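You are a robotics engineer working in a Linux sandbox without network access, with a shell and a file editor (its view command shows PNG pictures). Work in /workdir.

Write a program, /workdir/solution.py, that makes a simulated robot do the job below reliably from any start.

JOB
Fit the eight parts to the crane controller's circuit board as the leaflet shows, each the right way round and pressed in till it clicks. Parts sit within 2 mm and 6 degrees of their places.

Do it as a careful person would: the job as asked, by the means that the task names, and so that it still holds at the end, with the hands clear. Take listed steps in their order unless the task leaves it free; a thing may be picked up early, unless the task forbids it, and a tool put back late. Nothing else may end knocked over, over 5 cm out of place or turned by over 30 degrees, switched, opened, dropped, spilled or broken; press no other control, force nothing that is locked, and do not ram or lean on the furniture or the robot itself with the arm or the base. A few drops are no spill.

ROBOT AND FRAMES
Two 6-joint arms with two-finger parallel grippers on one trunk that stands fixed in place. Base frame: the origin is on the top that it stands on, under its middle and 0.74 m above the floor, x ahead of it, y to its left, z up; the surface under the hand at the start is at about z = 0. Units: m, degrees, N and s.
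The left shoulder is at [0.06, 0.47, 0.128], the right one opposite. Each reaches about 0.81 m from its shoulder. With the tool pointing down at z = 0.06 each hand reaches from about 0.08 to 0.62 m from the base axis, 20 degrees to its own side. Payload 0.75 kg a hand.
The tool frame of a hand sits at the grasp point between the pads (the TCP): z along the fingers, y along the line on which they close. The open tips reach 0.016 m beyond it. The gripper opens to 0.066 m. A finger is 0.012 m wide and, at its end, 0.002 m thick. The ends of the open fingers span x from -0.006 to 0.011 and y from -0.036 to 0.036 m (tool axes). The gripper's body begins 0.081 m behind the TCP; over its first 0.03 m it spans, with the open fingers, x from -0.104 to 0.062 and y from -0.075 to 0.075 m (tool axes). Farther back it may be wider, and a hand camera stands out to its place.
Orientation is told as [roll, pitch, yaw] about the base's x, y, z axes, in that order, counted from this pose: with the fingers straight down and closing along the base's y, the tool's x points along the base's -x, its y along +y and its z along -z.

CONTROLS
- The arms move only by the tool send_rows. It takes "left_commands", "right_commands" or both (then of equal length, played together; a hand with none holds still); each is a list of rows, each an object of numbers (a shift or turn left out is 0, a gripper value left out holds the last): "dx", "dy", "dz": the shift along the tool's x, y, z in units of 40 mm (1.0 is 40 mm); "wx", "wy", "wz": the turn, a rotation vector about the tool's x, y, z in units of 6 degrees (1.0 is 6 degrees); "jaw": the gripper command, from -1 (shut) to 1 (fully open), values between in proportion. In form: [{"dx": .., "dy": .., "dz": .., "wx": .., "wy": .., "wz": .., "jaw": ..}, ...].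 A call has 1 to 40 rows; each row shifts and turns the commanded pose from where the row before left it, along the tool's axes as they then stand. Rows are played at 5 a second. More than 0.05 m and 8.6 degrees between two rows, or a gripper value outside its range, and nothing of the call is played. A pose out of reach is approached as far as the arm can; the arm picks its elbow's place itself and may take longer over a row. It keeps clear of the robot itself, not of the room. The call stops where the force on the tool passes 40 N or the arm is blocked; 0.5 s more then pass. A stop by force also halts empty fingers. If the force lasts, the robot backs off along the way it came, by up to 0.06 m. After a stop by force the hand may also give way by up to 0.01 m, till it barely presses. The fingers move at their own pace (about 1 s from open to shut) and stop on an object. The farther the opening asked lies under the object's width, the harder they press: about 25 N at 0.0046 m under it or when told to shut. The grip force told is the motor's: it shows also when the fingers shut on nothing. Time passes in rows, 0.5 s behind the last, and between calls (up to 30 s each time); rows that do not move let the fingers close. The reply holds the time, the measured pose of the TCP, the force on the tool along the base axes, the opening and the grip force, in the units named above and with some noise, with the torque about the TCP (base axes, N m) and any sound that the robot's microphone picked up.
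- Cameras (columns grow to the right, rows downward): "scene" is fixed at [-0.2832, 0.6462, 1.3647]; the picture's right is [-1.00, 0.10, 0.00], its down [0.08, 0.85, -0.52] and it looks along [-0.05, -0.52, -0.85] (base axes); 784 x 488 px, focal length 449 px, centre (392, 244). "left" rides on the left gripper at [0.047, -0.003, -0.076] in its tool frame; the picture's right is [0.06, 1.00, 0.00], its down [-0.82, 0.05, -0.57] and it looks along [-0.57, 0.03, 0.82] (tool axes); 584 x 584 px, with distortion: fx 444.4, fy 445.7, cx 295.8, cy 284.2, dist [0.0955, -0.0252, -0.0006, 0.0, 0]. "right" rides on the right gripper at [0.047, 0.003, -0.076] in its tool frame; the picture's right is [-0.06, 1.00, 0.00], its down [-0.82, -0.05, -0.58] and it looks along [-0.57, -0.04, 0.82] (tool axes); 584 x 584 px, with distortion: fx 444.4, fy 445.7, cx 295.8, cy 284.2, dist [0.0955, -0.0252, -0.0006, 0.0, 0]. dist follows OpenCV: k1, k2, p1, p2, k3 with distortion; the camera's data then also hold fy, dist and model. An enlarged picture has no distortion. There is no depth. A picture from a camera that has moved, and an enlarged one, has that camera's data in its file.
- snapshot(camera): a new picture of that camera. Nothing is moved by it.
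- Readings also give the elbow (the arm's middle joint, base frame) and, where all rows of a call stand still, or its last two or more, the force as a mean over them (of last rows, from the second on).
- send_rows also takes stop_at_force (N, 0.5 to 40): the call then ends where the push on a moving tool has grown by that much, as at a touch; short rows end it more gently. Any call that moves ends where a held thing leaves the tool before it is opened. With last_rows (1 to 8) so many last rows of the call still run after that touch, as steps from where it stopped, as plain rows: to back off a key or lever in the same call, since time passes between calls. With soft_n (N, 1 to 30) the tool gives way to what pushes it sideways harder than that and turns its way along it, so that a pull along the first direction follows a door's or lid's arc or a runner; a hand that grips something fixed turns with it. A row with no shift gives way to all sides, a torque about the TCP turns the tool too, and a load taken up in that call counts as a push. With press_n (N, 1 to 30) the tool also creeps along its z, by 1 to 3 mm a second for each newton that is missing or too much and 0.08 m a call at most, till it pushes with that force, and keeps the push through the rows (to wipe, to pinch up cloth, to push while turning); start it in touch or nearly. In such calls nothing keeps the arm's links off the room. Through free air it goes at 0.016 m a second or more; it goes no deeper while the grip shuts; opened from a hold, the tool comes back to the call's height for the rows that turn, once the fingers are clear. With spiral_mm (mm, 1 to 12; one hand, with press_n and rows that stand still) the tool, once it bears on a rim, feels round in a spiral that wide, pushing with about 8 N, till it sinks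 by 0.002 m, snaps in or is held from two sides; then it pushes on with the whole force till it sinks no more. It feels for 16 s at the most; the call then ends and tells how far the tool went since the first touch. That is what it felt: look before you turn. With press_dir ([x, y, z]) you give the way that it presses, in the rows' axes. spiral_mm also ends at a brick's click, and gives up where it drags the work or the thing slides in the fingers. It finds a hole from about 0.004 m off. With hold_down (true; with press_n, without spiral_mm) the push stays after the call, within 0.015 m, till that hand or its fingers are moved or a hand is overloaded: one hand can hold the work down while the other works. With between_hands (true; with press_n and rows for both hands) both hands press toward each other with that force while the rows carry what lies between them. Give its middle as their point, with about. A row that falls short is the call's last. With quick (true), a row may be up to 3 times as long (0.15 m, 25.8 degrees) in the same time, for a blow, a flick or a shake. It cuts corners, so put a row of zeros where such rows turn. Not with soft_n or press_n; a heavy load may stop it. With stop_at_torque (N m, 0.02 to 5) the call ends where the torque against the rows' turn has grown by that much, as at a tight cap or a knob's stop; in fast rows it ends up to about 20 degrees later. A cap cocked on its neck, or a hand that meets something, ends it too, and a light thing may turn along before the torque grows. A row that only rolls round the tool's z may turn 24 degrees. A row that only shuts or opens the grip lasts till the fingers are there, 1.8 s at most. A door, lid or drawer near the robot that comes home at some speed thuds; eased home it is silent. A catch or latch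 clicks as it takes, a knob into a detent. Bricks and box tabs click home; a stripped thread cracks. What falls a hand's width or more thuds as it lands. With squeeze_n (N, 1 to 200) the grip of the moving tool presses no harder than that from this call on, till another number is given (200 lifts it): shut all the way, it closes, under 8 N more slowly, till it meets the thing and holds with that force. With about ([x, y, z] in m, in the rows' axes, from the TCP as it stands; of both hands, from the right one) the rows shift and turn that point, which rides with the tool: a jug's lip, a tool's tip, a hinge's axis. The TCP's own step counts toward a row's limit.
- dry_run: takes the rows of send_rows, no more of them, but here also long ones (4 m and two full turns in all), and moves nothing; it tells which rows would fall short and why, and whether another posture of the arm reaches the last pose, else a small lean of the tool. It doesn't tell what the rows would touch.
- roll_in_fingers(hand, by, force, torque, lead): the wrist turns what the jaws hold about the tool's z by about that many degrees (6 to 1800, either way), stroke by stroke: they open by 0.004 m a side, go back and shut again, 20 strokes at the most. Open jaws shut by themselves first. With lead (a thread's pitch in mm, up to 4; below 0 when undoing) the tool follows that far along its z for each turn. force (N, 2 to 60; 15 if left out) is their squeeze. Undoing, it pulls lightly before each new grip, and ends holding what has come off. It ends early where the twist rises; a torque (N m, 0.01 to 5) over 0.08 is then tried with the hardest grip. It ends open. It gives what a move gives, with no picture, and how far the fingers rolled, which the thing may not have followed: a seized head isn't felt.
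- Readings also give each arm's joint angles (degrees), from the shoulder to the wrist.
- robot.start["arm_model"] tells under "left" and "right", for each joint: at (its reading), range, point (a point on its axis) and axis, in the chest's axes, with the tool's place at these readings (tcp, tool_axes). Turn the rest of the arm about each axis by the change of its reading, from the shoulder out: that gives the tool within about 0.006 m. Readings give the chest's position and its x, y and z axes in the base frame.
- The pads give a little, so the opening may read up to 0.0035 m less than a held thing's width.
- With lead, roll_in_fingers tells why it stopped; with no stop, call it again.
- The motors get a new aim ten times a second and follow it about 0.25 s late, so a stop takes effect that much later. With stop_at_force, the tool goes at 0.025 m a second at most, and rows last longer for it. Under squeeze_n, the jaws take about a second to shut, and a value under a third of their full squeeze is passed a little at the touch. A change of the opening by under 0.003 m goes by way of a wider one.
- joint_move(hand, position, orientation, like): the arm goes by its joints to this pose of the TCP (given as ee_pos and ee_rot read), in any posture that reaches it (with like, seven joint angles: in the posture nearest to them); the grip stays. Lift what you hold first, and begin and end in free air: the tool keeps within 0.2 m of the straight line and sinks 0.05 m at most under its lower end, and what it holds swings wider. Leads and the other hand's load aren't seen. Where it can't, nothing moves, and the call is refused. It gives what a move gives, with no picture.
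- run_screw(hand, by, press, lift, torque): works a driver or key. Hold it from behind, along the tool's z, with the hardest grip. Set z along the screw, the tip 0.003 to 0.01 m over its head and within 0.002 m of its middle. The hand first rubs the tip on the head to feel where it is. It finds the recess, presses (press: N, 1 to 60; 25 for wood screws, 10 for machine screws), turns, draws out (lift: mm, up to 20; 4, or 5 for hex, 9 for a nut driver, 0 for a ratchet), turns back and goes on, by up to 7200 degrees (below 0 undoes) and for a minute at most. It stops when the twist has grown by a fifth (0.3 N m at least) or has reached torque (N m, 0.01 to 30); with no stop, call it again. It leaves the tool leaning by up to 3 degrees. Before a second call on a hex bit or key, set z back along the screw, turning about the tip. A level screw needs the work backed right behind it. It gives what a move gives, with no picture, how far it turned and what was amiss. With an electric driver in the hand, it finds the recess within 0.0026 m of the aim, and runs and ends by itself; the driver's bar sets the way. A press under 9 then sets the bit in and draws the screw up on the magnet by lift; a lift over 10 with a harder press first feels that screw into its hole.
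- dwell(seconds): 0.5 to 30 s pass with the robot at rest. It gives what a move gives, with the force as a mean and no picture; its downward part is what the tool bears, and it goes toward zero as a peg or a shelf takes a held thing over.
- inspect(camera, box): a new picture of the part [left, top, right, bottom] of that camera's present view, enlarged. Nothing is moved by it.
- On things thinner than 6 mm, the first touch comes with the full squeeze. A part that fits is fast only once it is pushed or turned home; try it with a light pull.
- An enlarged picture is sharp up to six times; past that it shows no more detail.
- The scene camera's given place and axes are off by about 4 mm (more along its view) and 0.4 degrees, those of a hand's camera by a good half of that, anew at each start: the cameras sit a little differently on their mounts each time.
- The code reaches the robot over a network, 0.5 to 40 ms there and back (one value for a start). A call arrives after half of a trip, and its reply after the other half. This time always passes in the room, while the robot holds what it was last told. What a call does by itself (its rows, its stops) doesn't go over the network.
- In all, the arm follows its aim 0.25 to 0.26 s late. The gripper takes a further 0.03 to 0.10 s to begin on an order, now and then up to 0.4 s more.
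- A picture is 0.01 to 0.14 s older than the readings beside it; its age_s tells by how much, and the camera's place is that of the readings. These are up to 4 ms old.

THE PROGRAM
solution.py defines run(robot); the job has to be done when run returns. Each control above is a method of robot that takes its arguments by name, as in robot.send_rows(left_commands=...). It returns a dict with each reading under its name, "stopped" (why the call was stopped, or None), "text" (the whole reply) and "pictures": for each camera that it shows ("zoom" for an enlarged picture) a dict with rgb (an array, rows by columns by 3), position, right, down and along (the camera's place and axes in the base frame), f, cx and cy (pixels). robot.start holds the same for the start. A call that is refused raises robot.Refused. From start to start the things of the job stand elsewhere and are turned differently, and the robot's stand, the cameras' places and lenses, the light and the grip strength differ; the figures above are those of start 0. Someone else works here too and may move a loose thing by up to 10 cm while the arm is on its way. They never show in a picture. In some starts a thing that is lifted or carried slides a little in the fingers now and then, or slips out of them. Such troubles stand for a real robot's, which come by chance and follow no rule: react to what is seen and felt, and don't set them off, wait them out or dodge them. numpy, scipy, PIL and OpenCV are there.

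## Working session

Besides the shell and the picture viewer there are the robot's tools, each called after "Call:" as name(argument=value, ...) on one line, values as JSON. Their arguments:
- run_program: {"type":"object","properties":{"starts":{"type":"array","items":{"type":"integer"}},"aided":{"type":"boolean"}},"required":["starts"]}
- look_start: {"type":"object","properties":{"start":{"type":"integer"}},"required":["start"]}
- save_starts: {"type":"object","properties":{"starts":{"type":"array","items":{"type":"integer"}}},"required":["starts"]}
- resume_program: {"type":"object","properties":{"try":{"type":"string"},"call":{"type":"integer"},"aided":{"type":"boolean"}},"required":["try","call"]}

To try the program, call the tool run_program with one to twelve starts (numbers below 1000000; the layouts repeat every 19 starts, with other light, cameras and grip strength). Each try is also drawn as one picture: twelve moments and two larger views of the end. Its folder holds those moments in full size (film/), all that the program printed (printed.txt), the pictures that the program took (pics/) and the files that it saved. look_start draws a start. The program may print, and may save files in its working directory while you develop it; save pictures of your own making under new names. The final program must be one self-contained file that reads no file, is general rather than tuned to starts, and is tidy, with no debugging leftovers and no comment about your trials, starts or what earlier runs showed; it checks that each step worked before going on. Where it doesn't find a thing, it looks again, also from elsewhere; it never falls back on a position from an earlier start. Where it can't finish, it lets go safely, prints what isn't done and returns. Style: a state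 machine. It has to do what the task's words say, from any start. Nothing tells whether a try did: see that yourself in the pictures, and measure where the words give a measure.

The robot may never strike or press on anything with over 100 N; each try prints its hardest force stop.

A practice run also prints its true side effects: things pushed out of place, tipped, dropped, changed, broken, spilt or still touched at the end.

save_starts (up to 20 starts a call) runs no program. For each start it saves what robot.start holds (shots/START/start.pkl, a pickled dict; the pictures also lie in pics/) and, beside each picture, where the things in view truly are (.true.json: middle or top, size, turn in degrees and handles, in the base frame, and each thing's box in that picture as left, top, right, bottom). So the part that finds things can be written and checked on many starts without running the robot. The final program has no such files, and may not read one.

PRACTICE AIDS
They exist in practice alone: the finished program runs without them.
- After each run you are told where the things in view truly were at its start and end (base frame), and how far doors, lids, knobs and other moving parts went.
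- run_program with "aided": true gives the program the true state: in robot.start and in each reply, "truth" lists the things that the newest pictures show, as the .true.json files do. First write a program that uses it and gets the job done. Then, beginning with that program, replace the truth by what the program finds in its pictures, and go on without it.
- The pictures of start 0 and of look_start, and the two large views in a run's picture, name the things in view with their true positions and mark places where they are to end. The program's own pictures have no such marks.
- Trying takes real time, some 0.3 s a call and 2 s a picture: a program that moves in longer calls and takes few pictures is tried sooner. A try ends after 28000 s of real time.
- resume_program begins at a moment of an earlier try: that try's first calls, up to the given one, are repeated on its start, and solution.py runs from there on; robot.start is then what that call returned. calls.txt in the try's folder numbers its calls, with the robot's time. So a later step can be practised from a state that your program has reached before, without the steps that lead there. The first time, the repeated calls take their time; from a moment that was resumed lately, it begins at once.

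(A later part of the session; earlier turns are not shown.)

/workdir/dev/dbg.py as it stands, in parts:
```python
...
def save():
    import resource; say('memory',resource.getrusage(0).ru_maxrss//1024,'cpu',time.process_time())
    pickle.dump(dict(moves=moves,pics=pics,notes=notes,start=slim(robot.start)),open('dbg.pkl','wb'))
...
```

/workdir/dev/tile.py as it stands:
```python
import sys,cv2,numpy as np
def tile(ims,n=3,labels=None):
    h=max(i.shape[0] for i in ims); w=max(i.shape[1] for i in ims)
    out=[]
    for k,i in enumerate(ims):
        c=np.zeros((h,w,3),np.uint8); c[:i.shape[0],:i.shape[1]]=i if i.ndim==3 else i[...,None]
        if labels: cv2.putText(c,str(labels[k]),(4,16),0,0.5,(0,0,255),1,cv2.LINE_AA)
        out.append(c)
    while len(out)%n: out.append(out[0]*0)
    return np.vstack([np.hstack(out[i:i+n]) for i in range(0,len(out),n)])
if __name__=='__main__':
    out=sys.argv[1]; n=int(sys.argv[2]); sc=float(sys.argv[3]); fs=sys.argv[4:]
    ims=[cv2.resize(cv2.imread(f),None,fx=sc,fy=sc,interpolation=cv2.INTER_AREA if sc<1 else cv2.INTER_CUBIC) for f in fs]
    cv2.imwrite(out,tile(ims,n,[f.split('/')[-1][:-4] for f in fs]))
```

Call:
run_program(starts=[65,66,67,68,69,70])

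```text
start 65: the program ran to its end; ended at 677 s after 408 calls; force stops 0; side effects: none; picture: runs/045_start65/film.png
truly, at the start (base frame, m): processor module middle [0.314, 0.128, 0.022], turned 71.0 degrees; display module middle [0.128, 0.251, 0.01], turned 65.0 degrees; motor driver middle [0.094, 0.065, 0.026], turned -151.0 degrees; motor driver middle [0.355, 0.22, 0.012], turned -92.0 degrees; relay middle [0.037, 0.116, 0.009], turned 24.0 degrees; terminal plug middle [0.306, -0.184, 0.025], turned -39.0 degrees; cartridge fuse middle [0.201, -0.16, 0.025], turned 69.0 degrees; speed knob middle [0.105, -0.313, 0.008], turned -105.0 degrees; teal club t-shirt middle [0.301, 0.381, 0.038], its own corners (two of the hem, then the upper outer ends) [[0.219, 0.394, 0.002], [0.311, 0.408, 0.002], [0.32, 0.281, 0.001], [0.245, 0.457, 0.002]], the middle of its top edge [0.391, 0.322, 0.001], 16% lying open; controller circuit board middle [0.188, -0.035, 0.028], turned -90.0 degrees; circuit leaflet middle [0.481, -0.056, 0.133], turned -90.0 degrees; circuit kit board middle [0.2, -0.035, 0.009], turned -90.0 degrees
truly, at the end (base frame, m): processor module middle [0.161, 0.02, 0.033], turned -90.0 degrees; display module middle [0.216, 0.02, 0.035], turned -90.0 degrees; motor driver middle [0.162, -0.035, 0.037], turned -90.0 degrees; motor driver middle [0.216, -0.035, 0.037], turned -90.0 degrees; relay middle [0.216, -0.073, 0.039], turned -90.0 degrees; terminal plug middle [0.216, -0.107, 0.036], turned -90.0 degrees; cartridge fuse middle [0.162, -0.107, 0.036], turned 91.0 degrees; speed knob middle [0.162, -0.073, 0.04], turned -20.0 degrees; teal club t-shirt middle [0.301, 0.381, 0.038], its own corners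 (two of the hem, then the upper outer ends) [[0.219, 0.394, 0.002], [0.311, 0.408, 0.002], [0.32, 0.281, 0.001], [0.245, 0.457, 0.002]], the middle of its top edge [0.391, 0.322, 0.001], 16% lying open; teal club t-shirt middle [0.304, -0.507, 0.035], its own corners (two of the hem, then the upper outer ends) [[0.33, -0.55, 0.001], [0.293, -0.51, 0.001], [0.329, -0.397, 0.001], [0.338, -0.477, 0.001]], the middle of its top edge [0.323, -0.483, 0.066], 16% lying open; controller circuit board middle [0.188, -0.035, 0.028], turned -90.0 degrees; folded club t-shirt middle [-0.01, -0.713, 0.031], turned -89.0 degrees; circuit kit board middle [0.2, -0.035, 0.009], turned -90.0 degrees; folded club t-shirt middle [-0.002, -0.708, 0.01], turned -91.0 degrees
Setback: the motor driver is not gripped as meant
All eight parts are fitted.

start 66: the program ran to its end; ended at 599 s after 364 calls; force stops 0; side effects: none; picture: runs/045_start66/film.png
truly, at the start (base frame, m): processor module middle [0.413, -0.017, 0.022], turned -66.0 degrees; display module middle [0.145, -0.117, 0.017], turned -165.0 degrees; motor driver middle [0.157, 0.149, 0.012], turned 130.0 degrees; motor driver middle [0.387, -0.106, 0.026], turned 128.0 degrees; relay middle [0.196, -0.164, 0.027], turned -79.0 degrees; terminal plug middle [0.187, -0.017, 0.025], turned -175.0 degrees; cartridge fuse middle [0.225, -0.304, 0.006], turned 112.0 degrees; controller circuit board middle [0.288, -0.035, 0.028], turned -90.0 degrees; circuit kit board middle [0.3, -0.035, 0.009], turned -90.0 degrees; teal club t-shirt middle [0.404, -0.507, 0.035], its own corners (two of the hem, then the upper outer ends) [[0.43, -0.55, 0.001], [0.393, -0.51, 0.001], [0.429, -0.397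, 0.001], [0.438, -0.477, 0.001]], the middle of its top edge [0.423, -0.483, 0.066], 16% lying open; circuit leaflet middle [0.568, -0.059, 0.133], turned -93.0 degrees; teal club t-shirt middle [0.401, 0.381, 0.038], its own corners (two of the hem, then the upper outer ends) [[0.319, 0.394, 0.002], [0.411, 0.408, 0.002], [0.42, 0.281, 0.001], [0.345, 0.457, 0.002]], the middle of its top edge [0.491, 0.322, 0.001], 16% lying open
truly, at the end (base frame, m): processor module middle [0.262, 0.02, 0.033], turned -90.0 degrees; display module middle [0.316, 0.02, 0.035], turned -90.0 degrees; motor driver middle [0.316, -0.036, 0.037], turned -90.0 degrees; motor driver middle [0.262, -0.035, 0.037], turned -90.0 degrees; relay middle [0.316, -0.074, 0.039], turned -90.0 degrees; terminal plug middle [0.316, -0.108, 0.036], turned -90.0 degrees; cartridge fuse middle [0.262, -0.108, 0.036], turned 91.0 degrees; speed knob middle [0.262, -0.073, 0.04], turned 150.0 degrees; teal club t-shirt middle [0.401, 0.381, 0.038], its own corners (two of the hem, then the upper outer ends) [[0.319, 0.394, 0.002], [0.411, 0.408, 0.002], [0.42, 0.281, 0.001], [0.345, 0.457, 0.002]], the middle of its top edge [0.491, 0.322, 0.001], 16% lying open; teal club t-shirt middle [0.404, -0.507, 0.035], its own corners (two of the hem, then the upper outer ends) [[0.43, -0.55, 0.001], [0.393, -0.51, 0.001], [0.429, -0.397, 0.001], [0.438, -0.477, 0.001]], the middle of its top edge [0.423, -0.483, 0.066], 16% lying open; folded club t-shirt middle [0.09, -0.713, 0.031], turned -89.0 degrees; folded club t-shirt middle [0.098, -0.708, 0.01], turned -91.0 degrees; controller circuit board middle [0.288, -0.036, 0.028], turned -90.0 degrees
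All eight parts are fitted.

start 67: the program ran to its end; ended at 805 s after 463 calls; force stops 0; side effects: none; picture: runs/045_start67/film.png
truly, at the start (base frame, m): processor module middle [0.087, 0.238, 0.008], turned 180.0 degrees; display module middle [0.306, 0.255, 0.01], turned 178.0 degrees; motor driver middle [0.342, 0.09, 0.012], turned -72.0 degrees; motor driver middle [0.09, 0.099, 0.026], turned 156.0 degrees; relay middle [0.194, -0.349, 0.014], turned 125.0 degrees; terminal plug middle [0.304, -0.134, 0.025], turned 142.0 degrees; speed knob middle [0.299, 0.081, 0.021], turned 36.0 degrees; circuit leaflet middle [0.47, -0.035, 0.133], turned -90.0 degrees; controller circuit board middle [0.188, -0.035, 0.028], turned -90.0 degrees; circuit kit board middle [0.2, -0.035, 0.009], turned -90.0 degrees; teal club t-shirt middle [0.304, -0.507, 0.035], its own corners (two of the hem, then the upper outer ends) [[0.33, -0.55, 0.001], [0.293, -0.51, 0.001], [0.329, -0.397, 0.001], [0.338, -0.477, 0.001]], the middle of its top edge [0.323, -0.483, 0.066], 16% lying open; teal club t-shirt middle [0.301, 0.381, 0.038], its own corners (two of the hem, then the upper outer ends) [[0.219, 0.394, 0.002], [0.311, 0.408, 0.002], [0.32, 0.281, 0.001], [0.245, 0.457, 0.002]], the middle of its top edge [0.391, 0.322, 0.001], 16% lying open
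truly, at the end (base frame, m): processor module middle [0.161, 0.02, 0.033], turned -90.0 degrees; display module middle [0.215, 0.021, 0.035], turned -90.0 degrees; motor driver middle [0.215, -0.035, 0.037], turned -90.0 degrees; motor driver middle [0.161, -0.034, 0.037], turned -90.0 degrees; relay middle [0.215, -0.073, 0.039], turned -90.0 degrees; terminal plug middle [0.215, -0.106, 0.036], turned -90.0 degrees; cartridge fuse middle [0.161, -0.107, 0.036], turned 91.0 degrees; speed knob middle [0.161, -0.072, 0.04], turned -105.0 degrees; teal club t-shirt middle [0.302, 0.381, 0.038], its own corners (two of the hem, then the upper outer ends) [[0.219, 0.394, 0.002], [0.311, 0.408, 0.002], [0.32, 0.281, 0.001], [0.245, 0.457, 0.002]], the middle of its top edge [0.391, 0.322, 0.001], 16% lying open; teal club t-shirt middle [0.304, -0.507, 0.035], its own corners (two of the hem, then the upper outer ends) [[0.33, -0.55, 0.001], [0.293, -0.51, 0.001], [0.329, -0.397, 0.001], [0.338, -0.477, 0.001]], the middle of its top edge [0.323, -0.483, 0.066], 16% lying open; folded club t-shirt middle [-0.01, -0.713, 0.031], turned -89.0 degrees; folded club t-shirt middle [-0.002, -0.708, 0.01], turned -91.0 degrees; controller circuit board middle [0.187, -0.034, 0.028], turned -90.0 degrees; circuit kit board middle [0.2, -0.035, 0.009], turned -90.0 degrees
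Setback: the left arm stopped in row 4 (left hand): the held thing left the tool
Setback: the relay is not where it was
All eight parts are fitted.

start 68: the program ran to its end; ended at 601 s after 375 calls; force stops 0; side effects: none; picture: runs/045_start68/film.png
truly, at the start (base frame, m): processor module middle [0.153, 0.11, 0.022], turned 125.0 degrees; display module middle [0.277, 0.179, 0.024], turned -80.0 degrees; motor driver middle [0.083, 0.121, 0.026], turned 146.0 degrees; motor driver middle [0.098, -0.087, 0.026], turned -136.0 degrees; relay middle [0.28, -0.262, 0.027], turned 102.0 degrees; terminal plug middle [0.034, -0.179, 0.011], turned -151.0 degrees; cartridge fuse middle [0.339, 0.027, 0.011], turned 171.0 degrees; circuit leaflet middle [0.471, -0.046, 0.133], turned -91.0 degrees; controller circuit board middle [0.188, -0.035, 0.028], turned -90.0 degrees; circuit kit board middle [0.2, -0.035, 0.009], turned -90.0 degrees; teal club t-shirt middle [0.301, 0.381, 0.038], its own corners (two of the hem, then the upper outer ends) [[0.219, 0.394, 0.002], [0.311, 0.408, 0.002], [0.32, 0.281, 0.001], [0.245, 0.457, 0.002]], the middle of its top edge [0.391, 0.322, 0.001], 16% lying open; teal club t-shirt middle [0.304, -0.507, 0.035], its own corners (two of the hem, then the upper outer ends) [[0.33, -0.55, 0.001], [0.293, -0.51, 0.001], [0.329, -0.397, 0.001], [0.338, -0.477, 0.001]], the middle of its top edge [0.323, -0.483, 0.066], 16% lying open
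truly, at the end (base frame, m): processor module middle [0.162, 0.02, 0.033], turned -90.0 degrees; display module middle [0.216, 0.02, 0.035], turned -90.0 degrees; motor driver middle [0.162, -0.036, 0.037], turned -90.0 degrees; motor driver middle [0.216, -0.036, 0.037], turned -90.0 degrees; relay middle [0.216, -0.074, 0.039], turned -90.0 degrees; terminal plug middle [0.216, -0.108, 0.036], turned -90.0 degrees; cartridge fuse middle [0.162, -0.108, 0.036], turned 90.0 degrees; speed knob middle [0.162, -0.074, 0.04], turned -179.0 degrees; teal club t-shirt middle [0.301, 0.381, 0.038], its own corners (two of the hem, then the upper outer ends) [[0.219, 0.394, 0.002], [0.311, 0.408, 0.002], [0.32, 0.281, 0.001], [0.245, 0.457, 0.002]], the middle of its top edge [0.391, 0.322, 0.001], 16% lying open; teal club t-shirt middle [0.304, -0.507, 0.035], its own corners (two of the hem, then the upper outer ends) [[0.33, -0.55, 0.001], [0.293, -0.51, 0.001], [0.329, -0.397, 0.001], [0.338, -0.477, 0.001]], the middle of its top edge [0.323, -0.483, 0.066], 16% lying open; folded club t-shirt middle [-0.01, -0.713, 0.031], turned -89.0 degrees; folded club t-shirt middle [-0.002, -0.708, 0.01], turned -91.0 degrees; controller circuit board middle [0.188, -0.036, 0.028], turned -90.0 degrees; circuit kit board middle [0.2, -0.035, 0.009], turned -90.0 degrees
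All eight parts are fitted.

start 69: the program ran to its end; ended at 623 s after 373 calls; force stops 0; side effects: none; picture: runs/045_start69/film.png
truly, at the start (base frame, m): processor module middle [0.319, -0.104, 0.022], turned 16.0 degrees; display module middle [0.112, 0.156, 0.024], turned 102.0 degrees; motor driver middle [0.233, 0.134, 0.026], turned -66.0 degrees; motor driver middle [0.359, 0.119, 0.012], turned -128.0 degrees; relay middle [0.163, -0.364, 0.014], turned 166.0 degrees; terminal plug middle [0.291, -0.171, 0.025], turned 14.0 degrees; cartridge fuse middle [0.249, 0.05, 0.025], turned 64.0 degrees; circuit leaflet middle [0.463, -0.066, 0.133], turned -91.0 degrees; controller circuit board middle [0.188, -0.085, 0.028], turned -90.0 degrees; circuit kit board middle [0.2, -0.085, 0.009], turned -90.0 degrees; teal club t-shirt middle [0.304, -0.556, 0.035], its own corners (two of the hem, then the upper outer ends) [[0.331, -0.6, 0.001], [0.293, -0.56, 0.001], [0.329, -0.446, 0.001], [0.338, -0.527, 0.001]], the middle of its top edge [0.323, -0.533, 0.066], 16% lying open; teal club t-shirt middle [0.301, 0.331, 0.038], its own corners (two of the hem, then the upper outer ends) [[0.219, 0.344, 0.002], [0.311, 0.358, 0.002], [0.32, 0.231, 0.001], [0.245, 0.407, 0.002]], the middle of its top edge [0.391, 0.272, 0.001], 16% lying open
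truly, at the end (base frame, m): processor module middle [0.162, -0.031, 0.033], turned -90.0 degrees; display module middle [0.216, -0.03, 0.035], turned -90.0 degrees; motor driver middle [0.216, -0.085, 0.037], turned -90.0 degrees; motor driver middle [0.162, -0.085, 0.037], turned -90.0 degrees; relay middle [0.216, -0.124, 0.039], turned -90.0 degrees; terminal plug middle [0.216, -0.157, 0.036], turned -90.0 degrees; cartridge fuse middle [0.162, -0.158, 0.036], turned -90.0 degrees; speed knob middle [0.162, -0.123, 0.04], turned -27.0 degrees; teal club t-shirt middle [0.301, 0.331, 0.038], its own corners (two of the hem, then the upper outer ends) [[0.219, 0.344, 0.002], [0.311, 0.358, 0.002], [0.32, 0.231, 0.001], [0.245, 0.407, 0.002]], the middle of its top edge [0.391, 0.272, 0.001], 16% lying open; teal club t-shirt middle [0.304, -0.556, 0.035], its own corners (two of the hem, then the upper outer ends) [[0.331, -0.6, 0.001], [0.293, -0.56, 0.001], [0.329, -0.446, 0.001], [0.338, -0.527, 0.001]], the middle of its top edge [0.323, -0.533, 0.066], 16% lying open; controller circuit board middle [0.188, -0.085, 0.028], turned -90.0 degrees; circuit kit board middle [0.2, -0.085, 0.009], turned -90.0 degrees
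All eight parts are fitted.

start 70: the program ran to its end; ended at 505 s after 316 calls; force stops 0; side effects: none; picture: runs/045_start70/film.png
truly, at the start (base frame, m): processor module middle [0.124, 0.135, 0.008], turned -116.0 degrees; display module middle [0.459, 0.148, 0.01], turned 10.0 degrees; motor driver middle [0.264, 0.258, 0.012], turned 119.0 degrees; motor driver middle [0.327, 0.164, 0.026], turned 142.0 degrees; relay middle [0.192, -0.303, 0.014], turned 40.0 degrees; terminal plug middle [0.291, -0.166, 0.025], turned -16.0 degrees; cartridge fuse middle [0.386, -0.022, 0.025], turned 124.0 degrees; controller circuit board middle [0.288, -0.035, 0.028], turned -90.0 degrees; circuit kit board middle [0.3, -0.035, 0.009], turned -90.0 degrees; teal club t-shirt middle [0.401, 0.381, 0.038], its own corners (two of the hem, then the upper outer ends) [[0.319, 0.394, 0.002], [0.411, 0.408, 0.002], [0.42, 0.281, 0.001], [0.345, 0.457, 0.002]], the middle of its top edge [0.491, 0.322, 0.001], 16% lying open; circuit leaflet middle [0.571, 0.019, 0.133], turned -90.0 degrees; teal club t-shirt middle [0.404, -0.507, 0.035], its own corners (two of the hem, then the upper outer ends) [[0.43, -0.55, 0.001], [0.393, -0.51, 0.001], [0.429, -0.397, 0.001], [0.438, -0.477, 0.001]], the middle of its top edge [0.423, -0.483, 0.066], 16% lying open
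truly, at the end (base frame, m): processor module middle [0.262, 0.02, 0.033], turned -90.0 degrees; display module middle [0.316, 0.02, 0.035], turned -90.0 degrees; motor driver middle [0.316, -0.036, 0.037], turned -90.0 degrees; motor driver middle [0.262, -0.035, 0.037], turned -90.0 degrees; relay middle [0.316, -0.074, 0.039], turned -90.0 degrees; terminal plug middle [0.316, -0.108, 0.036], turned -91.0 degrees; cartridge fuse middle [0.262, -0.108, 0.036], turned -90.0 degrees; speed knob middle [0.262, -0.073, 0.04], turned 14.0 degrees; teal club t-shirt middle [0.401, 0.381, 0.038], its own corners (two of the hem, then the upper outer ends) [[0.319, 0.394, 0.002], [0.411, 0.408, 0.002], [0.42, 0.281, 0.001], [0.345, 0.457, 0.002]], the middle of its top edge [0.491, 0.322, 0.001], 16% lying open; teal club t-shirt middle [0.404, -0.507, 0.035], its own corners (two of the hem, then the upper outer ends) [[0.43, -0.55, 0.001], [0.393, -0.51, 0.001], [0.429, -0.397, 0.001], [0.438, -0.477, 0.001]], the middle of its top edge [0.423, -0.483, 0.066], 16% lying open; folded club t-shirt middle [0.09, -0.713, 0.031], turned -89.0 degrees; folded club t-shirt middle [0.098, -0.708, 0.01], turned -91.0 degrees; controller circuit board middle [0.288, -0.036, 0.028], turned -90.0 degrees; circuit kit board middle [0.3, -0.035, 0.009], turned -90.0 degrees
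All eight parts are fitted.
```

View /workdir/runs/045_start67/film.png

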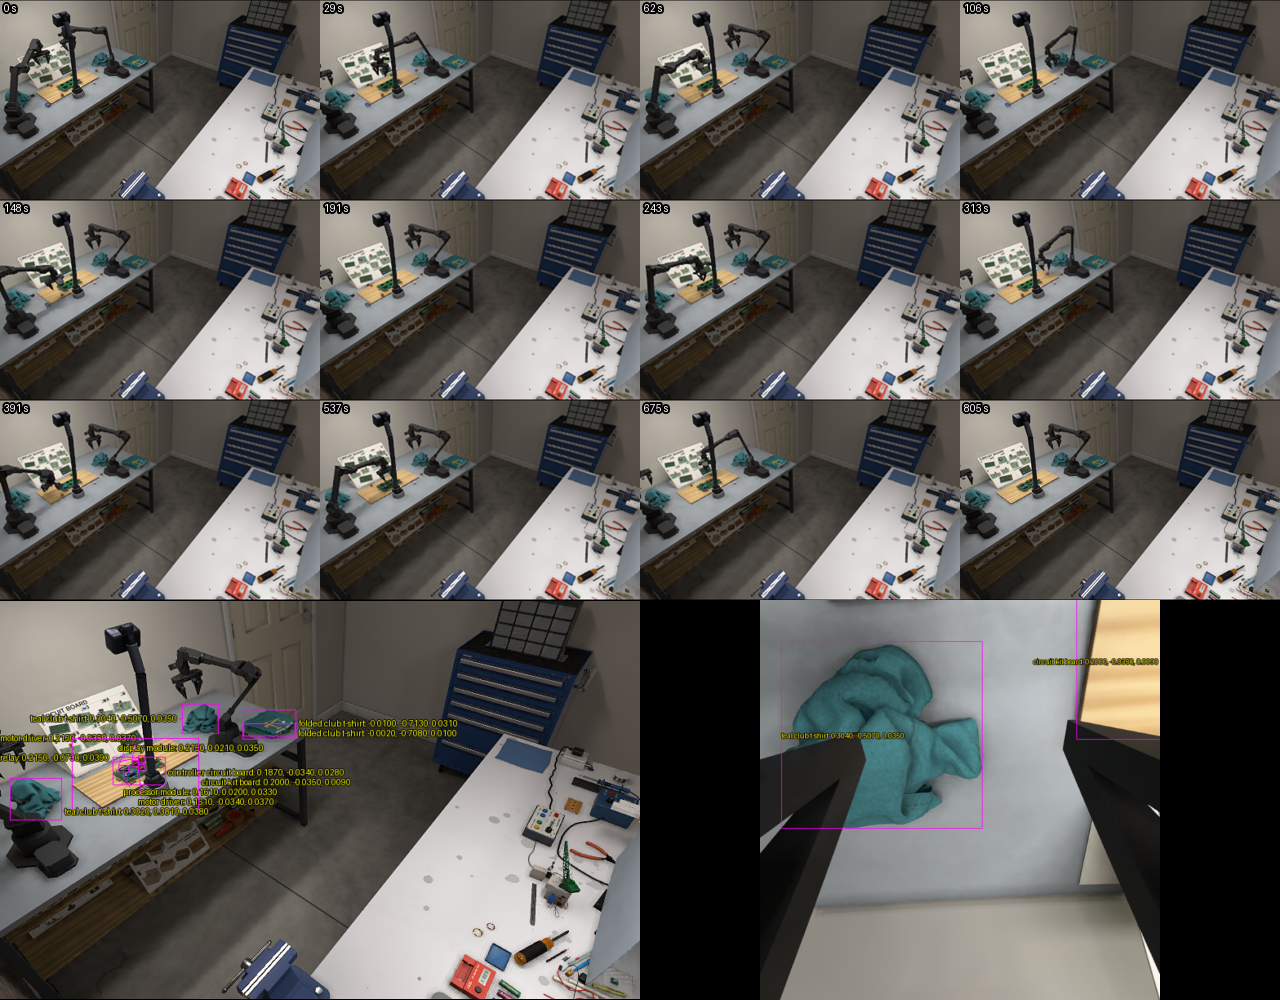

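Call:
run_program(starts=[71,72,73,74,75,76])

```text
start 71: the program ran to its end; ended at 619 s after 395 calls; force stops 0; side effects: none; picture: runs/046_start71/film.png
truly, at the start (base frame, m): processor module middle [0.161, 0.128, 0.013], turned 89.0 degrees; display module middle [0.464, 0.075, 0.018], turned -171.0 degrees; motor driver middle [0.207, 0.267, 0.011], turned -176.0 degrees; motor driver middle [0.441, 0.178, 0.012], turned -108.0 degrees; relay middle [0.132, -0.282, 0.014], turned 23.0 degrees; speed knob middle [0.364, -0.181, 0.021], turned -41.0 degrees; controller circuit board middle [0.288, -0.035, 0.028], turned -90.0 degrees; circuit kit board middle [0.3, -0.035, 0.009], turned -90.0 degrees; circuit leaflet middle [0.573, -0.027, 0.133], turned -88.0 degrees; teal club t-shirt middle [0.404, -0.507, 0.035], its own corners (two of the hem, then the upper outer ends) [[0.43, -0.55, 0.001], [0.393, -0.51, 0.001], [0.429, -0.397, 0.001], [0.438, -0.477, 0.001]], the middle of its top edge [0.423, -0.483, 0.066], 16% lying open; teal club t-shirt middle [0.401, 0.381, 0.038], its own corners (two of the hem, then the upper outer ends) [[0.319, 0.394, 0.002], [0.411, 0.408, 0.002], [0.42, 0.281, 0.001], [0.345, 0.457, 0.002]], the middle of its top edge [0.491, 0.322, 0.001], 16% lying open
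truly, at the end (base frame, m): processor module middle [0.261, 0.02, 0.033], turned -90.0 degrees; display module middle [0.315, 0.02, 0.035], turned -90.0 degrees; motor driver middle [0.261, -0.036, 0.037], turned -90.0 degrees; motor driver middle [0.315, -0.036, 0.037], turned -90.0 degrees; relay middle [0.316, -0.074, 0.039], turned -90.0 degrees; terminal plug middle [0.315, -0.107, 0.036], turned -90.0 degrees; cartridge fuse middle [0.261, -0.108, 0.036], turned 91.0 degrees; speed knob middle [0.261, -0.074, 0.04], turned 44.0 degrees; teal club t-shirt middle [0.401, 0.381, 0.038], its own corners (two of the hem, then the upper outer ends) [[0.319, 0.394, 0.002], [0.411, 0.408, 0.002], [0.42, 0.281, 0.001], [0.345, 0.457, 0.002]], the middle of its top edge [0.491, 0.322, 0.001], 16% lying open; teal club t-shirt middle [0.404, -0.507, 0.035], its own corners (two of the hem, then the upper outer ends) [[0.43, -0.55, 0.001], [0.393, -0.51, 0.001], [0.429, -0.397, 0.001], [0.438, -0.477, 0.001]], the middle of its top edge [0.423, -0.483, 0.066], 16% lying open; folded club t-shirt middle [0.09, -0.713, 0.031], turned -89.0 degrees; folded club t-shirt middle [0.098, -0.708, 0.01], turned -91.0 degrees; controller circuit board middle [0.287, -0.036, 0.028], turned -90.0 degrees
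All eight parts are fitted.

start 72: the program ran to its end; ended at 609 s after 390 calls; force stops 0; side effects: none; picture: runs/046_start72/film.png
truly, at the start (base frame, m): processor module middle [0.079, 0.089, 0.022], turned -17.0 degrees; display module middle [0.311, -0.087, 0.024], turned -153.0 degrees; motor driver middle [0.285, -0.034, 0.026], turned 65.0 degrees; motor driver middle [0.059, 0.168, 0.011], turned -128.0 degrees; relay middle [0.166, -0.225, 0.027], turned -77.0 degrees; terminal plug middle [0.303, -0.192, 0.025], turned -165.0 degrees; cartridge fuse middle [0.087, -0.017, 0.025], turned 144.0 degrees; speed knob middle [0.283, 0.026, 0.021], turned -14.0 degrees; circuit leaflet middle [0.46, -0.067, 0.133], turned -92.0 degrees; controller circuit board middle [0.188, -0.085, 0.028], turned -90.0 degrees; circuit kit board middle [0.2, -0.085, 0.009], turned -90.0 degrees; teal club t-shirt middle [0.301, 0.331, 0.038], its own corners (two of the hem, then the upper outer ends) [[0.219, 0.344, 0.002], [0.311, 0.358, 0.002], [0.32, 0.231, 0.001], [0.245, 0.407, 0.002]], the middle of its top edge [0.391, 0.272, 0.001], 16% lying open; teal club t-shirt middle [0.304, -0.556, 0.035], its own corners (two of the hem, then the upper outer ends) [[0.331, -0.6, 0.001], [0.293, -0.56, 0.001], [0.329, -0.446, 0.001], [0.338, -0.527, 0.001]], the middle of its top edge [0.323, -0.533, 0.066], 16% lying open
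truly, at the end (base frame, m): processor module middle [0.161, -0.03, 0.033], turned -90.0 degrees; display module middle [0.215, -0.031, 0.035], turned -90.0 degrees; motor driver middle [0.215, -0.085, 0.037], turned -90.0 degrees; motor driver middle [0.161, -0.085, 0.037], turned -90.0 degrees; relay middle [0.216, -0.124, 0.039], turned -90.0 degrees; terminal plug middle [0.215, -0.157, 0.036], turned -90.0 degrees; cartridge fuse middle [0.162, -0.158, 0.036], turned 90.0 degrees; speed knob middle [0.161, -0.123, 0.04], turned -46.0 degrees; teal club t-shirt middle [0.301, 0.331, 0.038], its own corners (two of the hem, then the upper outer ends) [[0.219, 0.344, 0.002], [0.311, 0.358, 0.002], [0.32, 0.231, 0.001], [0.245, 0.407, 0.002]], the middle of its top edge [0.391, 0.272, 0.001], 16% lying open; teal club t-shirt middle [0.304, -0.556, 0.035], its own corners (two of the hem, then the upper outer ends) [[0.331, -0.6, 0.001], [0.293, -0.56, 0.001], [0.329, -0.446, 0.001], [0.338, -0.527, 0.001]], the middle of its top edge [0.323, -0.533, 0.066], 16% lying open; controller circuit board middle [0.187, -0.085, 0.028], turned -90.0 degrees; circuit kit board middle [0.2, -0.085, 0.009], turned -90.0 degrees
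Setback: the cartridge fuse is not to be seen in the hand
All eight parts are fitted.

start 73: the program ran to its end; ended at 542 s after 349 calls; force stops 0; side effects: none; picture: runs/046_start73/film.png
truly, at the start (base frame, m): display module middle [0.355, -0.019, 0.024], turned -38.0 degrees; relay middle [0.253, -0.219, 0.027], turned -103.0 degrees; terminal plug middle [0.133, -0.25, 0.025], turned 18.0 degrees; cartridge fuse middle [0.132, -0.008, 0.025], turned 37.0 degrees; speed knob middle [0.336, -0.163, 0.021], turned 133.0 degrees; controller circuit board middle [0.238, -0.035, 0.028], turned -90.0 degrees; circuit kit board middle [0.25, -0.035, 0.009], turned -90.0 degrees; circuit leaflet middle [0.513, 0.001, 0.133], turned -90.0 degrees; teal club t-shirt middle [0.351, 0.381, 0.038], its own corners (two of the hem, then the upper outer ends) [[0.269, 0.394, 0.002], [0.361, 0.408, 0.002], [0.37, 0.281, 0.001], [0.295, 0.457, 0.002]], the middle of its top edge [0.441, 0.322, 0.001], 16% lying open; teal club t-shirt middle [0.354, -0.506, 0.035], its own corners (two of the hem, then the upper outer ends) [[0.381, -0.55, 0.001], [0.343, -0.51, 0.001], [0.379, -0.396, 0.001], [0.388, -0.477, 0.001]], the middle of its top edge [0.373, -0.483, 0.066], 16% lying open
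truly, at the end (base frame, m): processor module middle [0.212, 0.02, 0.033], turned -90.0 degrees; display module middle [0.266, 0.02, 0.035], turned -90.0 degrees; motor driver middle [0.212, -0.035, 0.037], turned -90.0 degrees; motor driver middle [0.266, -0.035, 0.037], turned -90.0 degrees; relay middle [0.266, -0.073, 0.039], turned -90.0 degrees; terminal plug middle [0.266, -0.107, 0.036], turned -90.0 degrees; cartridge fuse middle [0.212, -0.107, 0.036], turned -89.0 degrees; speed knob middle [0.212, -0.073, 0.04], turned -122.0 degrees; teal club t-shirt middle [0.351, 0.381, 0.038], its own corners (two of the hem, then the upper outer ends) [[0.269, 0.394, 0.002], [0.361, 0.408, 0.002], [0.37, 0.281, 0.001], [0.295, 0.457, 0.002]], the middle of its top edge [0.441, 0.322, 0.001], 16% lying open; teal club t-shirt middle [0.354, -0.506, 0.035], its own corners (two of the hem, then the upper outer ends) [[0.381, -0.55, 0.001], [0.343, -0.51, 0.001], [0.379, -0.396, 0.001], [0.388, -0.477, 0.001]], the middle of its top edge [0.373, -0.483, 0.066], 16% lying open; folded club t-shirt middle [0.04, -0.713, 0.031], turned -89.0 degrees; folded club t-shirt middle [0.049, -0.708, 0.01], turned -91.0 degrees; track frame middle [0.28, 0.455, -0.154], turned -90.0 degrees; controller circuit board middle [0.238, -0.035, 0.028], turned -90.0 degrees; brown carton left bottom flap middle [0.23, -0.475, -0.182], turned to 0.0 degrees (shut 90.0, open 0.0); circuit kit board middle [0.25, -0.035, 0.009], turned -90.0 degrees
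truly, parts that move: brown carton left bottom flap turns from 90 (shut) to 0 (open) degrees: 0 at the start, 0 to 0 on the way, 0 at the end; brown carton front bottom flap turns from 90 (shut) to 0 (open) degrees: 0 at the start, 0 to 0 on the way, 0 at the end; brown carton left wall turns from 90 (shut) to 0 (open) degrees: 2 at the start, 2 to 2 on the way, 2 at the end
All eight parts are fitted.

start 74: the program ran to its end; ended at 738 s after 465 calls; force stops 0; side effects: none; picture: runs/046_start74/film.png
truly, at the start (base frame, m): processor module middle [0.435, 0.054, 0.014], turned -107.0 degrees; display module middle [0.397, 0.227, 0.011], turned -75.0 degrees; motor driver middle [0.132, 0.162, 0.012], turned -171.0 degrees; motor driver middle [0.303, 0.188, 0.026], turned -131.0 degrees; relay middle [0.2, -0.065, 0.027], turned 68.0 degrees; terminal plug middle [0.2, -0.01, 0.025], turned -94.0 degrees; cartridge fuse middle [0.369, -0.181, 0.025], turned 130.0 degrees; speed knob middle [0.356, -0.268, 0.021], turned 132.0 degrees; controller circuit board middle [0.288, -0.035, 0.028], turned -90.0 degrees; circuit kit board middle [0.3, -0.035, 0.009], turned -90.0 degrees; teal club t-shirt middle [0.401, 0.381, 0.038], its own corners (two of the hem, then the upper outer ends) [[0.319, 0.394, 0.002], [0.411, 0.408, 0.002], [0.42, 0.281, 0.001], [0.345, 0.457, 0.002]], the middle of its top edge [0.491, 0.322, 0.001], 16% lying open; circuit leaflet middle [0.58, 0.007, 0.133], turned -89.0 degrees; teal club t-shirt middle [0.404, -0.507, 0.035], its own corners (two of the hem, then the upper outer ends) [[0.43, -0.55, 0.001], [0.393, -0.51, 0.001], [0.429, -0.397, 0.001], [0.438, -0.477, 0.001]], the middle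 of its top edge [0.423, -0.483, 0.066], 16% lying open
truly, at the end (base frame, m): processor module middle [0.261, 0.02, 0.033], turned -90.0 degrees; display module middle [0.315, 0.02, 0.035], turned -90.0 degrees; motor driver middle [0.261, -0.036, 0.037], turned -90.0 degrees; motor driver middle [0.315, -0.036, 0.037], turned -90.0 degrees; relay middle [0.316, -0.074, 0.039], turned -90.0 degrees; terminal plug middle [0.315, -0.107, 0.036], turned -91.0 degrees; cartridge fuse middle [0.261, -0.108, 0.036], turned -90.0 degrees; speed knob middle [0.261, -0.074, 0.04], turned 60.0 degrees; teal club t-shirt middle [0.401, 0.381, 0.038], its own corners (two of the hem, then the upper outer ends) [[0.319, 0.394, 0.002], [0.411, 0.408, 0.002], [0.42, 0.281, 0.001], [0.345, 0.457, 0.002]], the middle of its top edge [0.491, 0.322, 0.001], 16% lying open; teal club t-shirt middle [0.404, -0.507, 0.035], its own corners (two of the hem, then the upper outer ends) [[0.43, -0.55, 0.001], [0.393, -0.51, 0.001], [0.429, -0.397, 0.001], [0.438, -0.477, 0.001]], the middle of its top edge [0.423, -0.483, 0.066], 16% lying open; folded club t-shirt middle [0.09, -0.713, 0.031], turned -89.0 degrees; folded club t-shirt middle [0.098, -0.708, 0.01], turned -91.0 degrees; controller circuit board middle [0.287, -0.036, 0.028], turned -90.0 degrees
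Setback: the left arm stopped in row 1 (left hand): the held thing left the tool
Setback: the terminal plug is not where it was
All eight parts are fitted.

start 75: the program ran to its end; ended at 641 s after 386 calls; force stops 0; side effects: none; picture: runs/046_start75/film.png
truly, at the start (base frame, m): processor module middle [0.429, -0.089, 0.014], turned 70.0 degrees; display module middle [0.265, 0.161, 0.024], turned 177.0 degrees; motor driver middle [0.303, 0.202, 0.026], turned 60.0 degrees; motor driver middle [0.458, 0.079, 0.011], turned -168.0 degrees; relay middle [0.138, -0.254, 0.014], turned 57.0 degrees; terminal plug middle [0.268, -0.156, 0.025], turned -179.0 degrees; speed knob middle [0.14, -0.179, 0.008], turned 7.0 degrees; circuit leaflet middle [0.578, -0.105, 0.133], turned -91.0 degrees; controller circuit board middle [0.288, -0.035, 0.028], turned -90.0 degrees; circuit kit board middle [0.3, -0.035, 0.009], turned -90.0 degrees; teal club t-shirt middle [0.404, -0.507, 0.035], its own corners (two of the hem, then the upper outer ends) [[0.43, -0.55, 0.001], [0.393, -0.51, 0.001], [0.429, -0.397, 0.001], [0.438, -0.477, 0.001]], the middle of its top edge [0.423, -0.483, 0.066], 16% lying open; teal club t-shirt middle [0.401, 0.381, 0.038], its own corners (two of the hem, then the upper outer ends) [[0.319, 0.394, 0.002], [0.411, 0.408, 0.002], [0.42, 0.281, 0.001], [0.345, 0.457, 0.002]], the middle of its top edge [0.491, 0.322, 0.001], 16% lying open
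truly, at the end (base frame, m): processor module middle [0.262, 0.019, 0.033], turned -90.0 degrees; display module middle [0.316, 0.02, 0.035], turned -90.0 degrees; motor driver middle [0.316, -0.036, 0.037], turned -90.0 degrees; motor driver middle [0.262, -0.036, 0.037], turned -90.0 degrees; relay middle [0.316, -0.074, 0.039], turned -90.0 degrees; terminal plug middle [0.316, -0.107, 0.036], turned -90.0 degrees; cartridge fuse middle [0.262, -0.108, 0.036], turned -89.0 degrees; speed knob middle [0.262, -0.074, 0.04], turned 164.0 degrees; teal club t-shirt middle [0.401, 0.381, 0.038], its own corners (two of the hem, then the upper outer ends) [[0.319, 0.394, 0.002], [0.411, 0.408, 0.002], [0.42, 0.281, 0.001], [0.345, 0.457, 0.002]], the middle of its top edge [0.491, 0.322, 0.001], 16% lying open; teal club t-shirt middle [0.404, -0.507, 0.035], its own corners (two of the hem, then the upper outer ends) [[0.43, -0.55, 0.001], [0.393, -0.51, 0.001], [0.429, -0.397, 0.001], [0.438, -0.477, 0.001]], the middle of its top edge [0.423, -0.483, 0.066], 16% lying open; folded club t-shirt middle [0.09, -0.713, 0.031], turned -89.0 degrees; folded club t-shirt middle [0.098, -0.708, 0.01], turned -91.0 degrees; controller circuit board middle [0.288, -0.036, 0.028], turned -90.0 degrees; circuit kit board middle [0.3, -0.035, 0.009], turned -90.0 degrees
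All eight parts are fitted.

start 76: the program ran to its end; ended at 704 s after 432 calls; force stops 0; side effects: none; picture: runs/046_start76/film.png
truly, at the start (base frame, m): processor module middle [0.288, 0.1, 0.022], turned -180.0 degrees; display module middle [0.395, -0.012, 0.024], turned -148.0 degrees; motor driver middle [0.201, 0.185, 0.026], turned -158.0 degrees; motor driver middle [0.391, 0.252, 0.012], turned -38.0 degrees; terminal plug middle [0.397, -0.217, 0.025], turned -90.0 degrees; cartridge fuse middle [0.337, -0.178, 0.025], turned -172.0 degrees; speed knob middle [0.464, -0.07, 0.008], turned -21.0 degrees; controller circuit board middle [0.288, -0.035, 0.028], turned -90.0 degrees; circuit kit board middle [0.3, -0.035, 0.009], turned -90.0 degrees; circuit leaflet middle [0.571, -0.05, 0.133], turned -91.0 degrees; teal club t-shirt middle [0.401, 0.381, 0.038], its own corners (two of the hem, then the upper outer ends) [[0.319, 0.394, 0.002], [0.411, 0.408, 0.002], [0.42, 0.281, 0.001], [0.345, 0.457, 0.002]], the middle of its top edge [0.491, 0.322, 0.001], 16% lying open; teal club t-shirt middle [0.404, -0.506, 0.035], its own corners (two of the hem, then the upper outer ends) [[0.431, -0.55, 0.001], [0.393, -0.51, 0.001], [0.429, -0.396, 0.001], [0.438, -0.477, 0.001]], the middle of its top edge [0.423, -0.483, 0.066], 16% lying open
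truly, at the end (base frame, m): processor module middle [0.261, 0.021, 0.033], turned -90.0 degrees; display module middle [0.315, 0.021, 0.035], turned -90.0 degrees; motor driver middle [0.315, -0.035, 0.037], turned -90.0 degrees; motor driver middle [0.261, -0.035, 0.037], turned -90.0 degrees; relay middle [0.315, -0.073, 0.039], turned -90.0 degrees; terminal plug middle [0.316, -0.107, 0.036], turned -91.0 degrees; cartridge fuse middle [0.262, -0.107, 0.036], turned 90.0 degrees; speed knob middle [0.262, -0.073, 0.04], turned -88.0 degrees; teal club t-shirt middle [0.401, 0.381, 0.038], its own corners (two of the hem, then the upper outer ends) [[0.319, 0.394, 0.002], [0.411, 0.408, 0.002], [0.42, 0.281, 0.001], [0.345, 0.457, 0.002]], the middle of its top edge [0.491, 0.322, 0.001], 16% lying open; teal club t-shirt middle [0.404, -0.506, 0.035], its own corners (two of the hem, then the upper outer ends) [[0.431, -0.55, 0.001], [0.393, -0.51, 0.001], [0.429, -0.396, 0.001], [0.438, -0.477, 0.001]], the middle of its top edge [0.423, -0.483, 0.066], 16% lying open; folded club t-shirt middle [0.09, -0.713, 0.031], turned -89.0 degrees; folded club t-shirt middle [0.099, -0.708, 0.01], turned -91.0 degrees; controller circuit board middle [0.287, -0.035, 0.028], turned -90.0 degrees
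All eight parts are fitted.
```

```bash
cd /workdir; ls runs/046_start72 runs/046_start72/pics | head -30; cat dev/show.py; cat dev/sounds.py; python - <<'EOF'
import glob,os
from PIL import Image
ims=[]
for r in sorted(glob.glob('runs/04[56]_*')):
    z=sorted(glob.glob(r+'/pics/*zoom*.png'))
    ims.append(Image.open(z[-1]).convert('RGB').resize((400,400)))
W=Image.new('RGB',(1600,1200))
for i,m in enumerate(ims): W.paste(m,(400*(i%4),400*(i//4)))
W.save('/tmp/o.png')
EOF
```

```text
runs/046_start72:
calls.txt
film
film.png
pics
printed.txt
solution.py

runs/046_start72/pics:
000_left.json
000_left.png
000_right.json
000_right.png
000_scene.json
000_scene.png
004_right.json
004_right.png
006_right.json
006_right.png
009_right.json
009_right.png
011_right.json
011_right.png
014_right.json
014_right.png
016_right.json
016_right.png
019_right.json
019_right.png
023_left.json
"""show.py run first last [step] : tiles pictures with their overlays"""
import sys; sys.path.insert(0,'/workdir/dev')
import dbg,S
from S import *
from tile import tile
K={k.name:k for k in KINDS}
d=dbg.load(sys.argv[1]); a,b=int(sys.argv[2]),int(sys.argv[3]); size=int(sys.argv[4]) if len(sys.argv)>4 else 400; ims=[]; lab=[]
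for i,p in enumerate(d['pics']):
    if not a<=p['call']<=b: continue
    pic=dbg.repic(S,p); im=dbg.bgr(pic,.8,False); hull=[]
    for n in d['notes']:
        if n['pic']!=i: continue
        if n['tag']=='part': dbg.draw(S,K[n['kind']],pic,n['pose'],im=im); hull=[carry(n['pose'],K[n['kind']].hull)]
        if n['tag']=='hover':
            room=Room()
            for s,f in zip(room.slots,n['filled']): s.filled=f
            room.refresh(); dbg.draw(S,room.board_shape,pic.without(hull),n['pose'],(255,0,255),im=im)
    ims.append(cv2.resize(im,(size,size),interpolation=cv2.INTER_AREA)); lab.append('%d %s'%(p['call'],p['side'][0]))
cv2.imwrite('/tmp/o.png',tile(ims,min(len(ims),1900//size),lab))
import glob,pickle,collections,sys,re
c=collections.Counter(); n=0
for f in sorted(glob.glob('/workdir/runs/%s*/dbg.pkl'%(sys.argv[1] if len(sys.argv)>1 else ''))):
    try: d=pickle.load(open(f,'rb'))
    except Exception as e: continue
    n+=1
    seq=[(m['call'],m['r'].get('heard')) for m in d['moves'] if m['r'].get('heard')]
    for _,h in seq: c[str(h)]+=1
    if any(h not in('snap',) for _,h in seq): print(f.split('/')[3],[(k,h) for k,h in seq if h!='snap'],'snaps',sum('snap' in h for _,h in seq))
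print(n,c)
```

View /tmp/o.png

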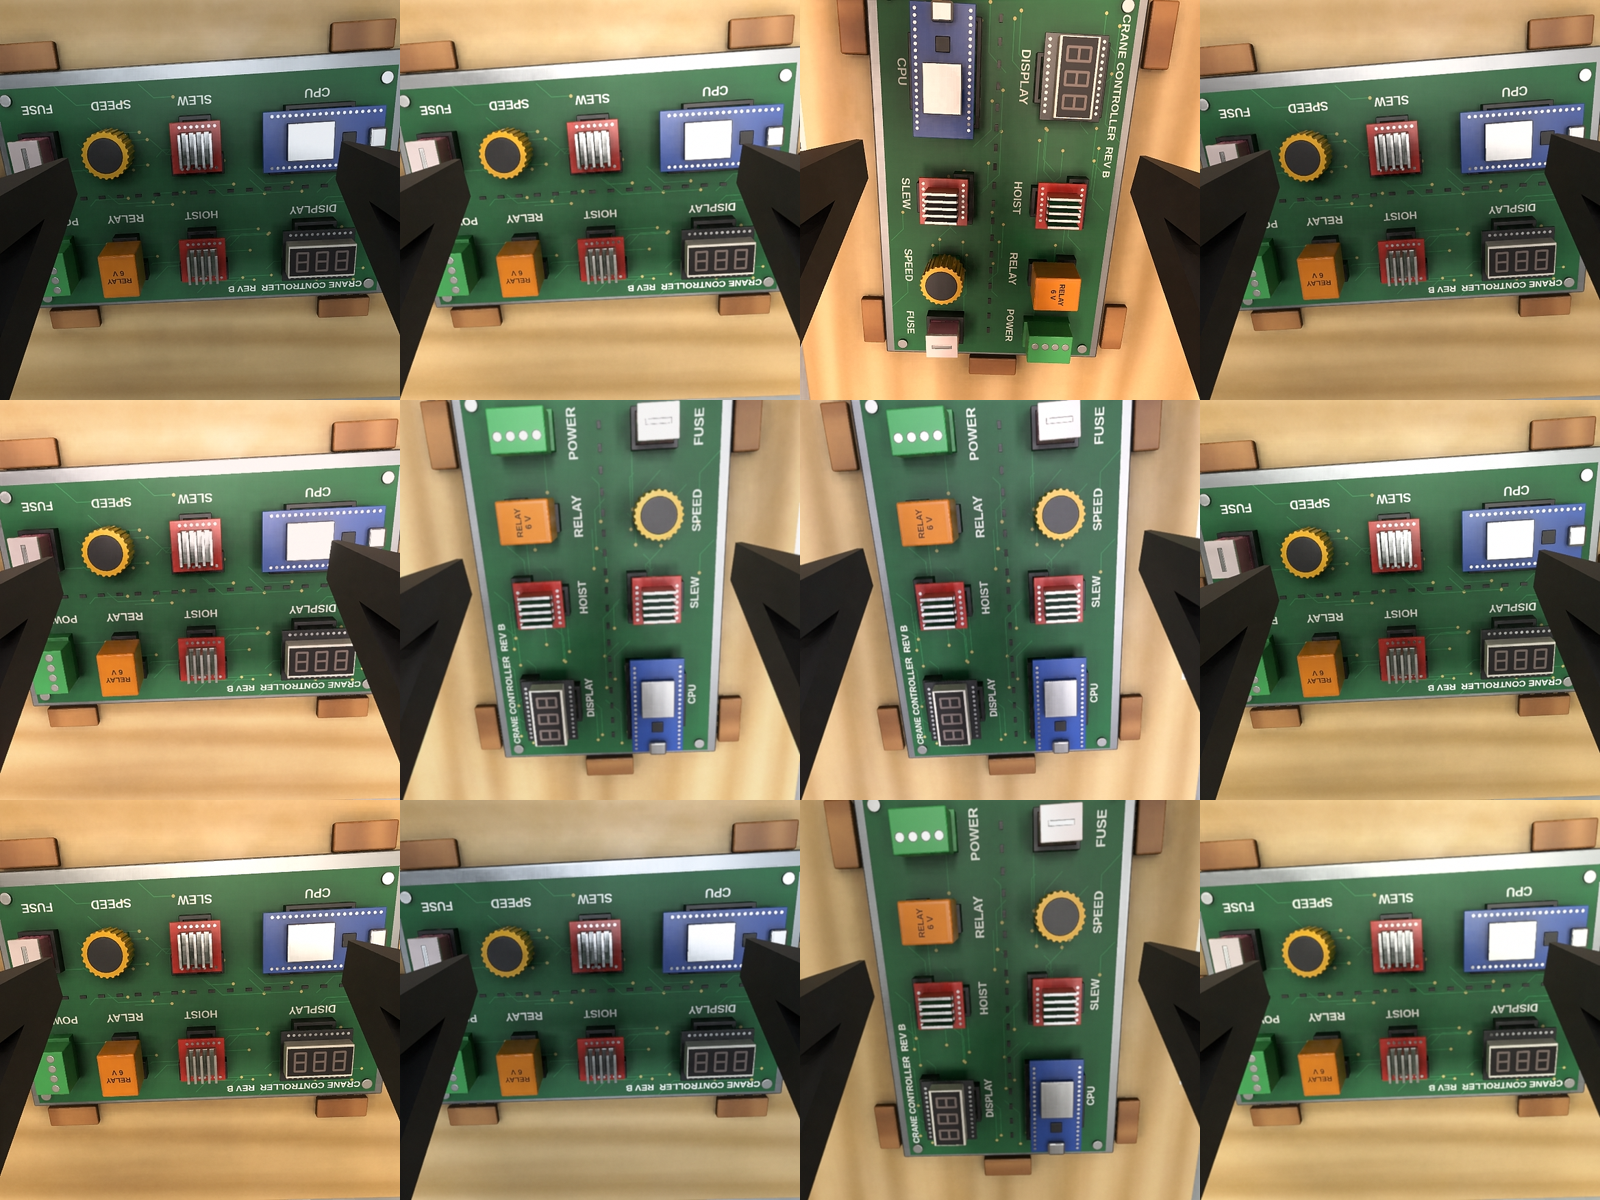

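```bash
cd /workdir; tail -75 runs/046_start72/calls.txt | cut -c1-150 | grep -v send_rows | head -40; head -5 runs/046_start72/calls.txt | cut -c1-300; ls runs/046_start72/pics/*.png | tail -22
```

```text
317 498.7 s inspect
326 518.0 s inspect
328 521.1 s inspect
330 527.2 s inspect
337 535.6 s inspect
340 541.8 s snapshot
355 557.0 s snapshot
357 560.0 s inspect
366 570.4 s inspect
370 576.1 s snapshot
387 596.0 s snapshot
389 602.3 s inspect
1 3.5 s send_rows
2 5.6 s send_rows
3 5.7 s snapshot
4 8.8 s send_rows
5 8.8 s snapshot
runs/046_start72/pics/282_right.png
runs/046_start72/pics/284_zoom.png
runs/046_start72/pics/289_zoom.png
runs/046_start72/pics/293_right.png
runs/046_start72/pics/306_right.png
runs/046_start72/pics/308_zoom.png
runs/046_start72/pics/315_zoom.png
runs/046_start72/pics/318_right.png
runs/046_start72/pics/337_right.png
runs/046_start72/pics/339_zoom.png
runs/046_start72/pics/356_zoom.png
runs/046_start72/pics/365_zoom.png
runs/046_start72/pics/367_zoom.png
runs/046_start72/pics/370_zoom.png
runs/046_start72/pics/377_zoom.png
runs/046_start72/pics/380_right.png
runs/046_start72/pics/396_right.png
runs/046_start72/pics/398_zoom.png
runs/046_start72/pics/407_zoom.png
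runs/046_start72/pics/411_right.png
runs/046_start72/pics/429_right.png
runs/046_start72/pics/431_zoom.png
```

```bash
cd /workdir; cat > dev/pp.py <<'EOF'
"""pp.py RUN first last [size]: tiles a run's own pictures"""
import sys,glob,os
from PIL import Image, ImageDraw
r,a,b=sys.argv[1],int(sys.argv[2]),int(sys.argv[3]); s=int(sys.argv[4]) if len(sys.argv)>4 else 380
fs=[f for f in sorted(glob.glob(f'/workdir/runs/{r}*/pics/*.png')) if a<=int(os.path.basename(f)[:3])<=b]
n=min(len(fs),1900//s); W=Image.new('RGB',(n*s,s*((len(fs)+n-1)//n)))
for i,f in enumerate(fs):
    m=Image.open(f).convert('RGB').resize((s,s)); ImageDraw.Draw(m).text((4,4),os.path.basename(f),fill=(255,255,0)); W.paste(m,(s*(i%n),s*(i//n)))
W.save('/tmp/o.png')
EOF
python dev/pp.py 046_start72 339 396; sed -n 300,330p runs/046_start72/calls.txt | tr '\n' ';'
```

```text
300 479.1 s send_rows;301 479.1 s inspect;302 480.1 s send_rows;303 481.4 s send_rows;304 482.7 s send_rows;305 484.0 s send_rows;306 485.5 s send_rows;307 486.8 s send_rows;308 487.9 s send_rows;309 489.3 s send_rows;310 490.6 s send_rows;311 491.9 s send_rows;312 493.3 s send_rows;313 494.7 s send_rows;314 496.0 s send_rows;315 497.2 s send_rows;316 498.7 s send_rows;317 498.7 s inspect;318 500.1 s send_rows;319 507.9 s send_rows;320 509.2 s send_rows;321 510.8 s send_rows;322 511.6 s send_rows;323 512.5 s send_rows;324 514.1 s send_rows;325 518.0 s send_rows;326 518.0 s inspect;327 521.1 s send_rows;328 521.1 s inspect;329 527.2 s send_rows;330 527.2 s inspect;
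```

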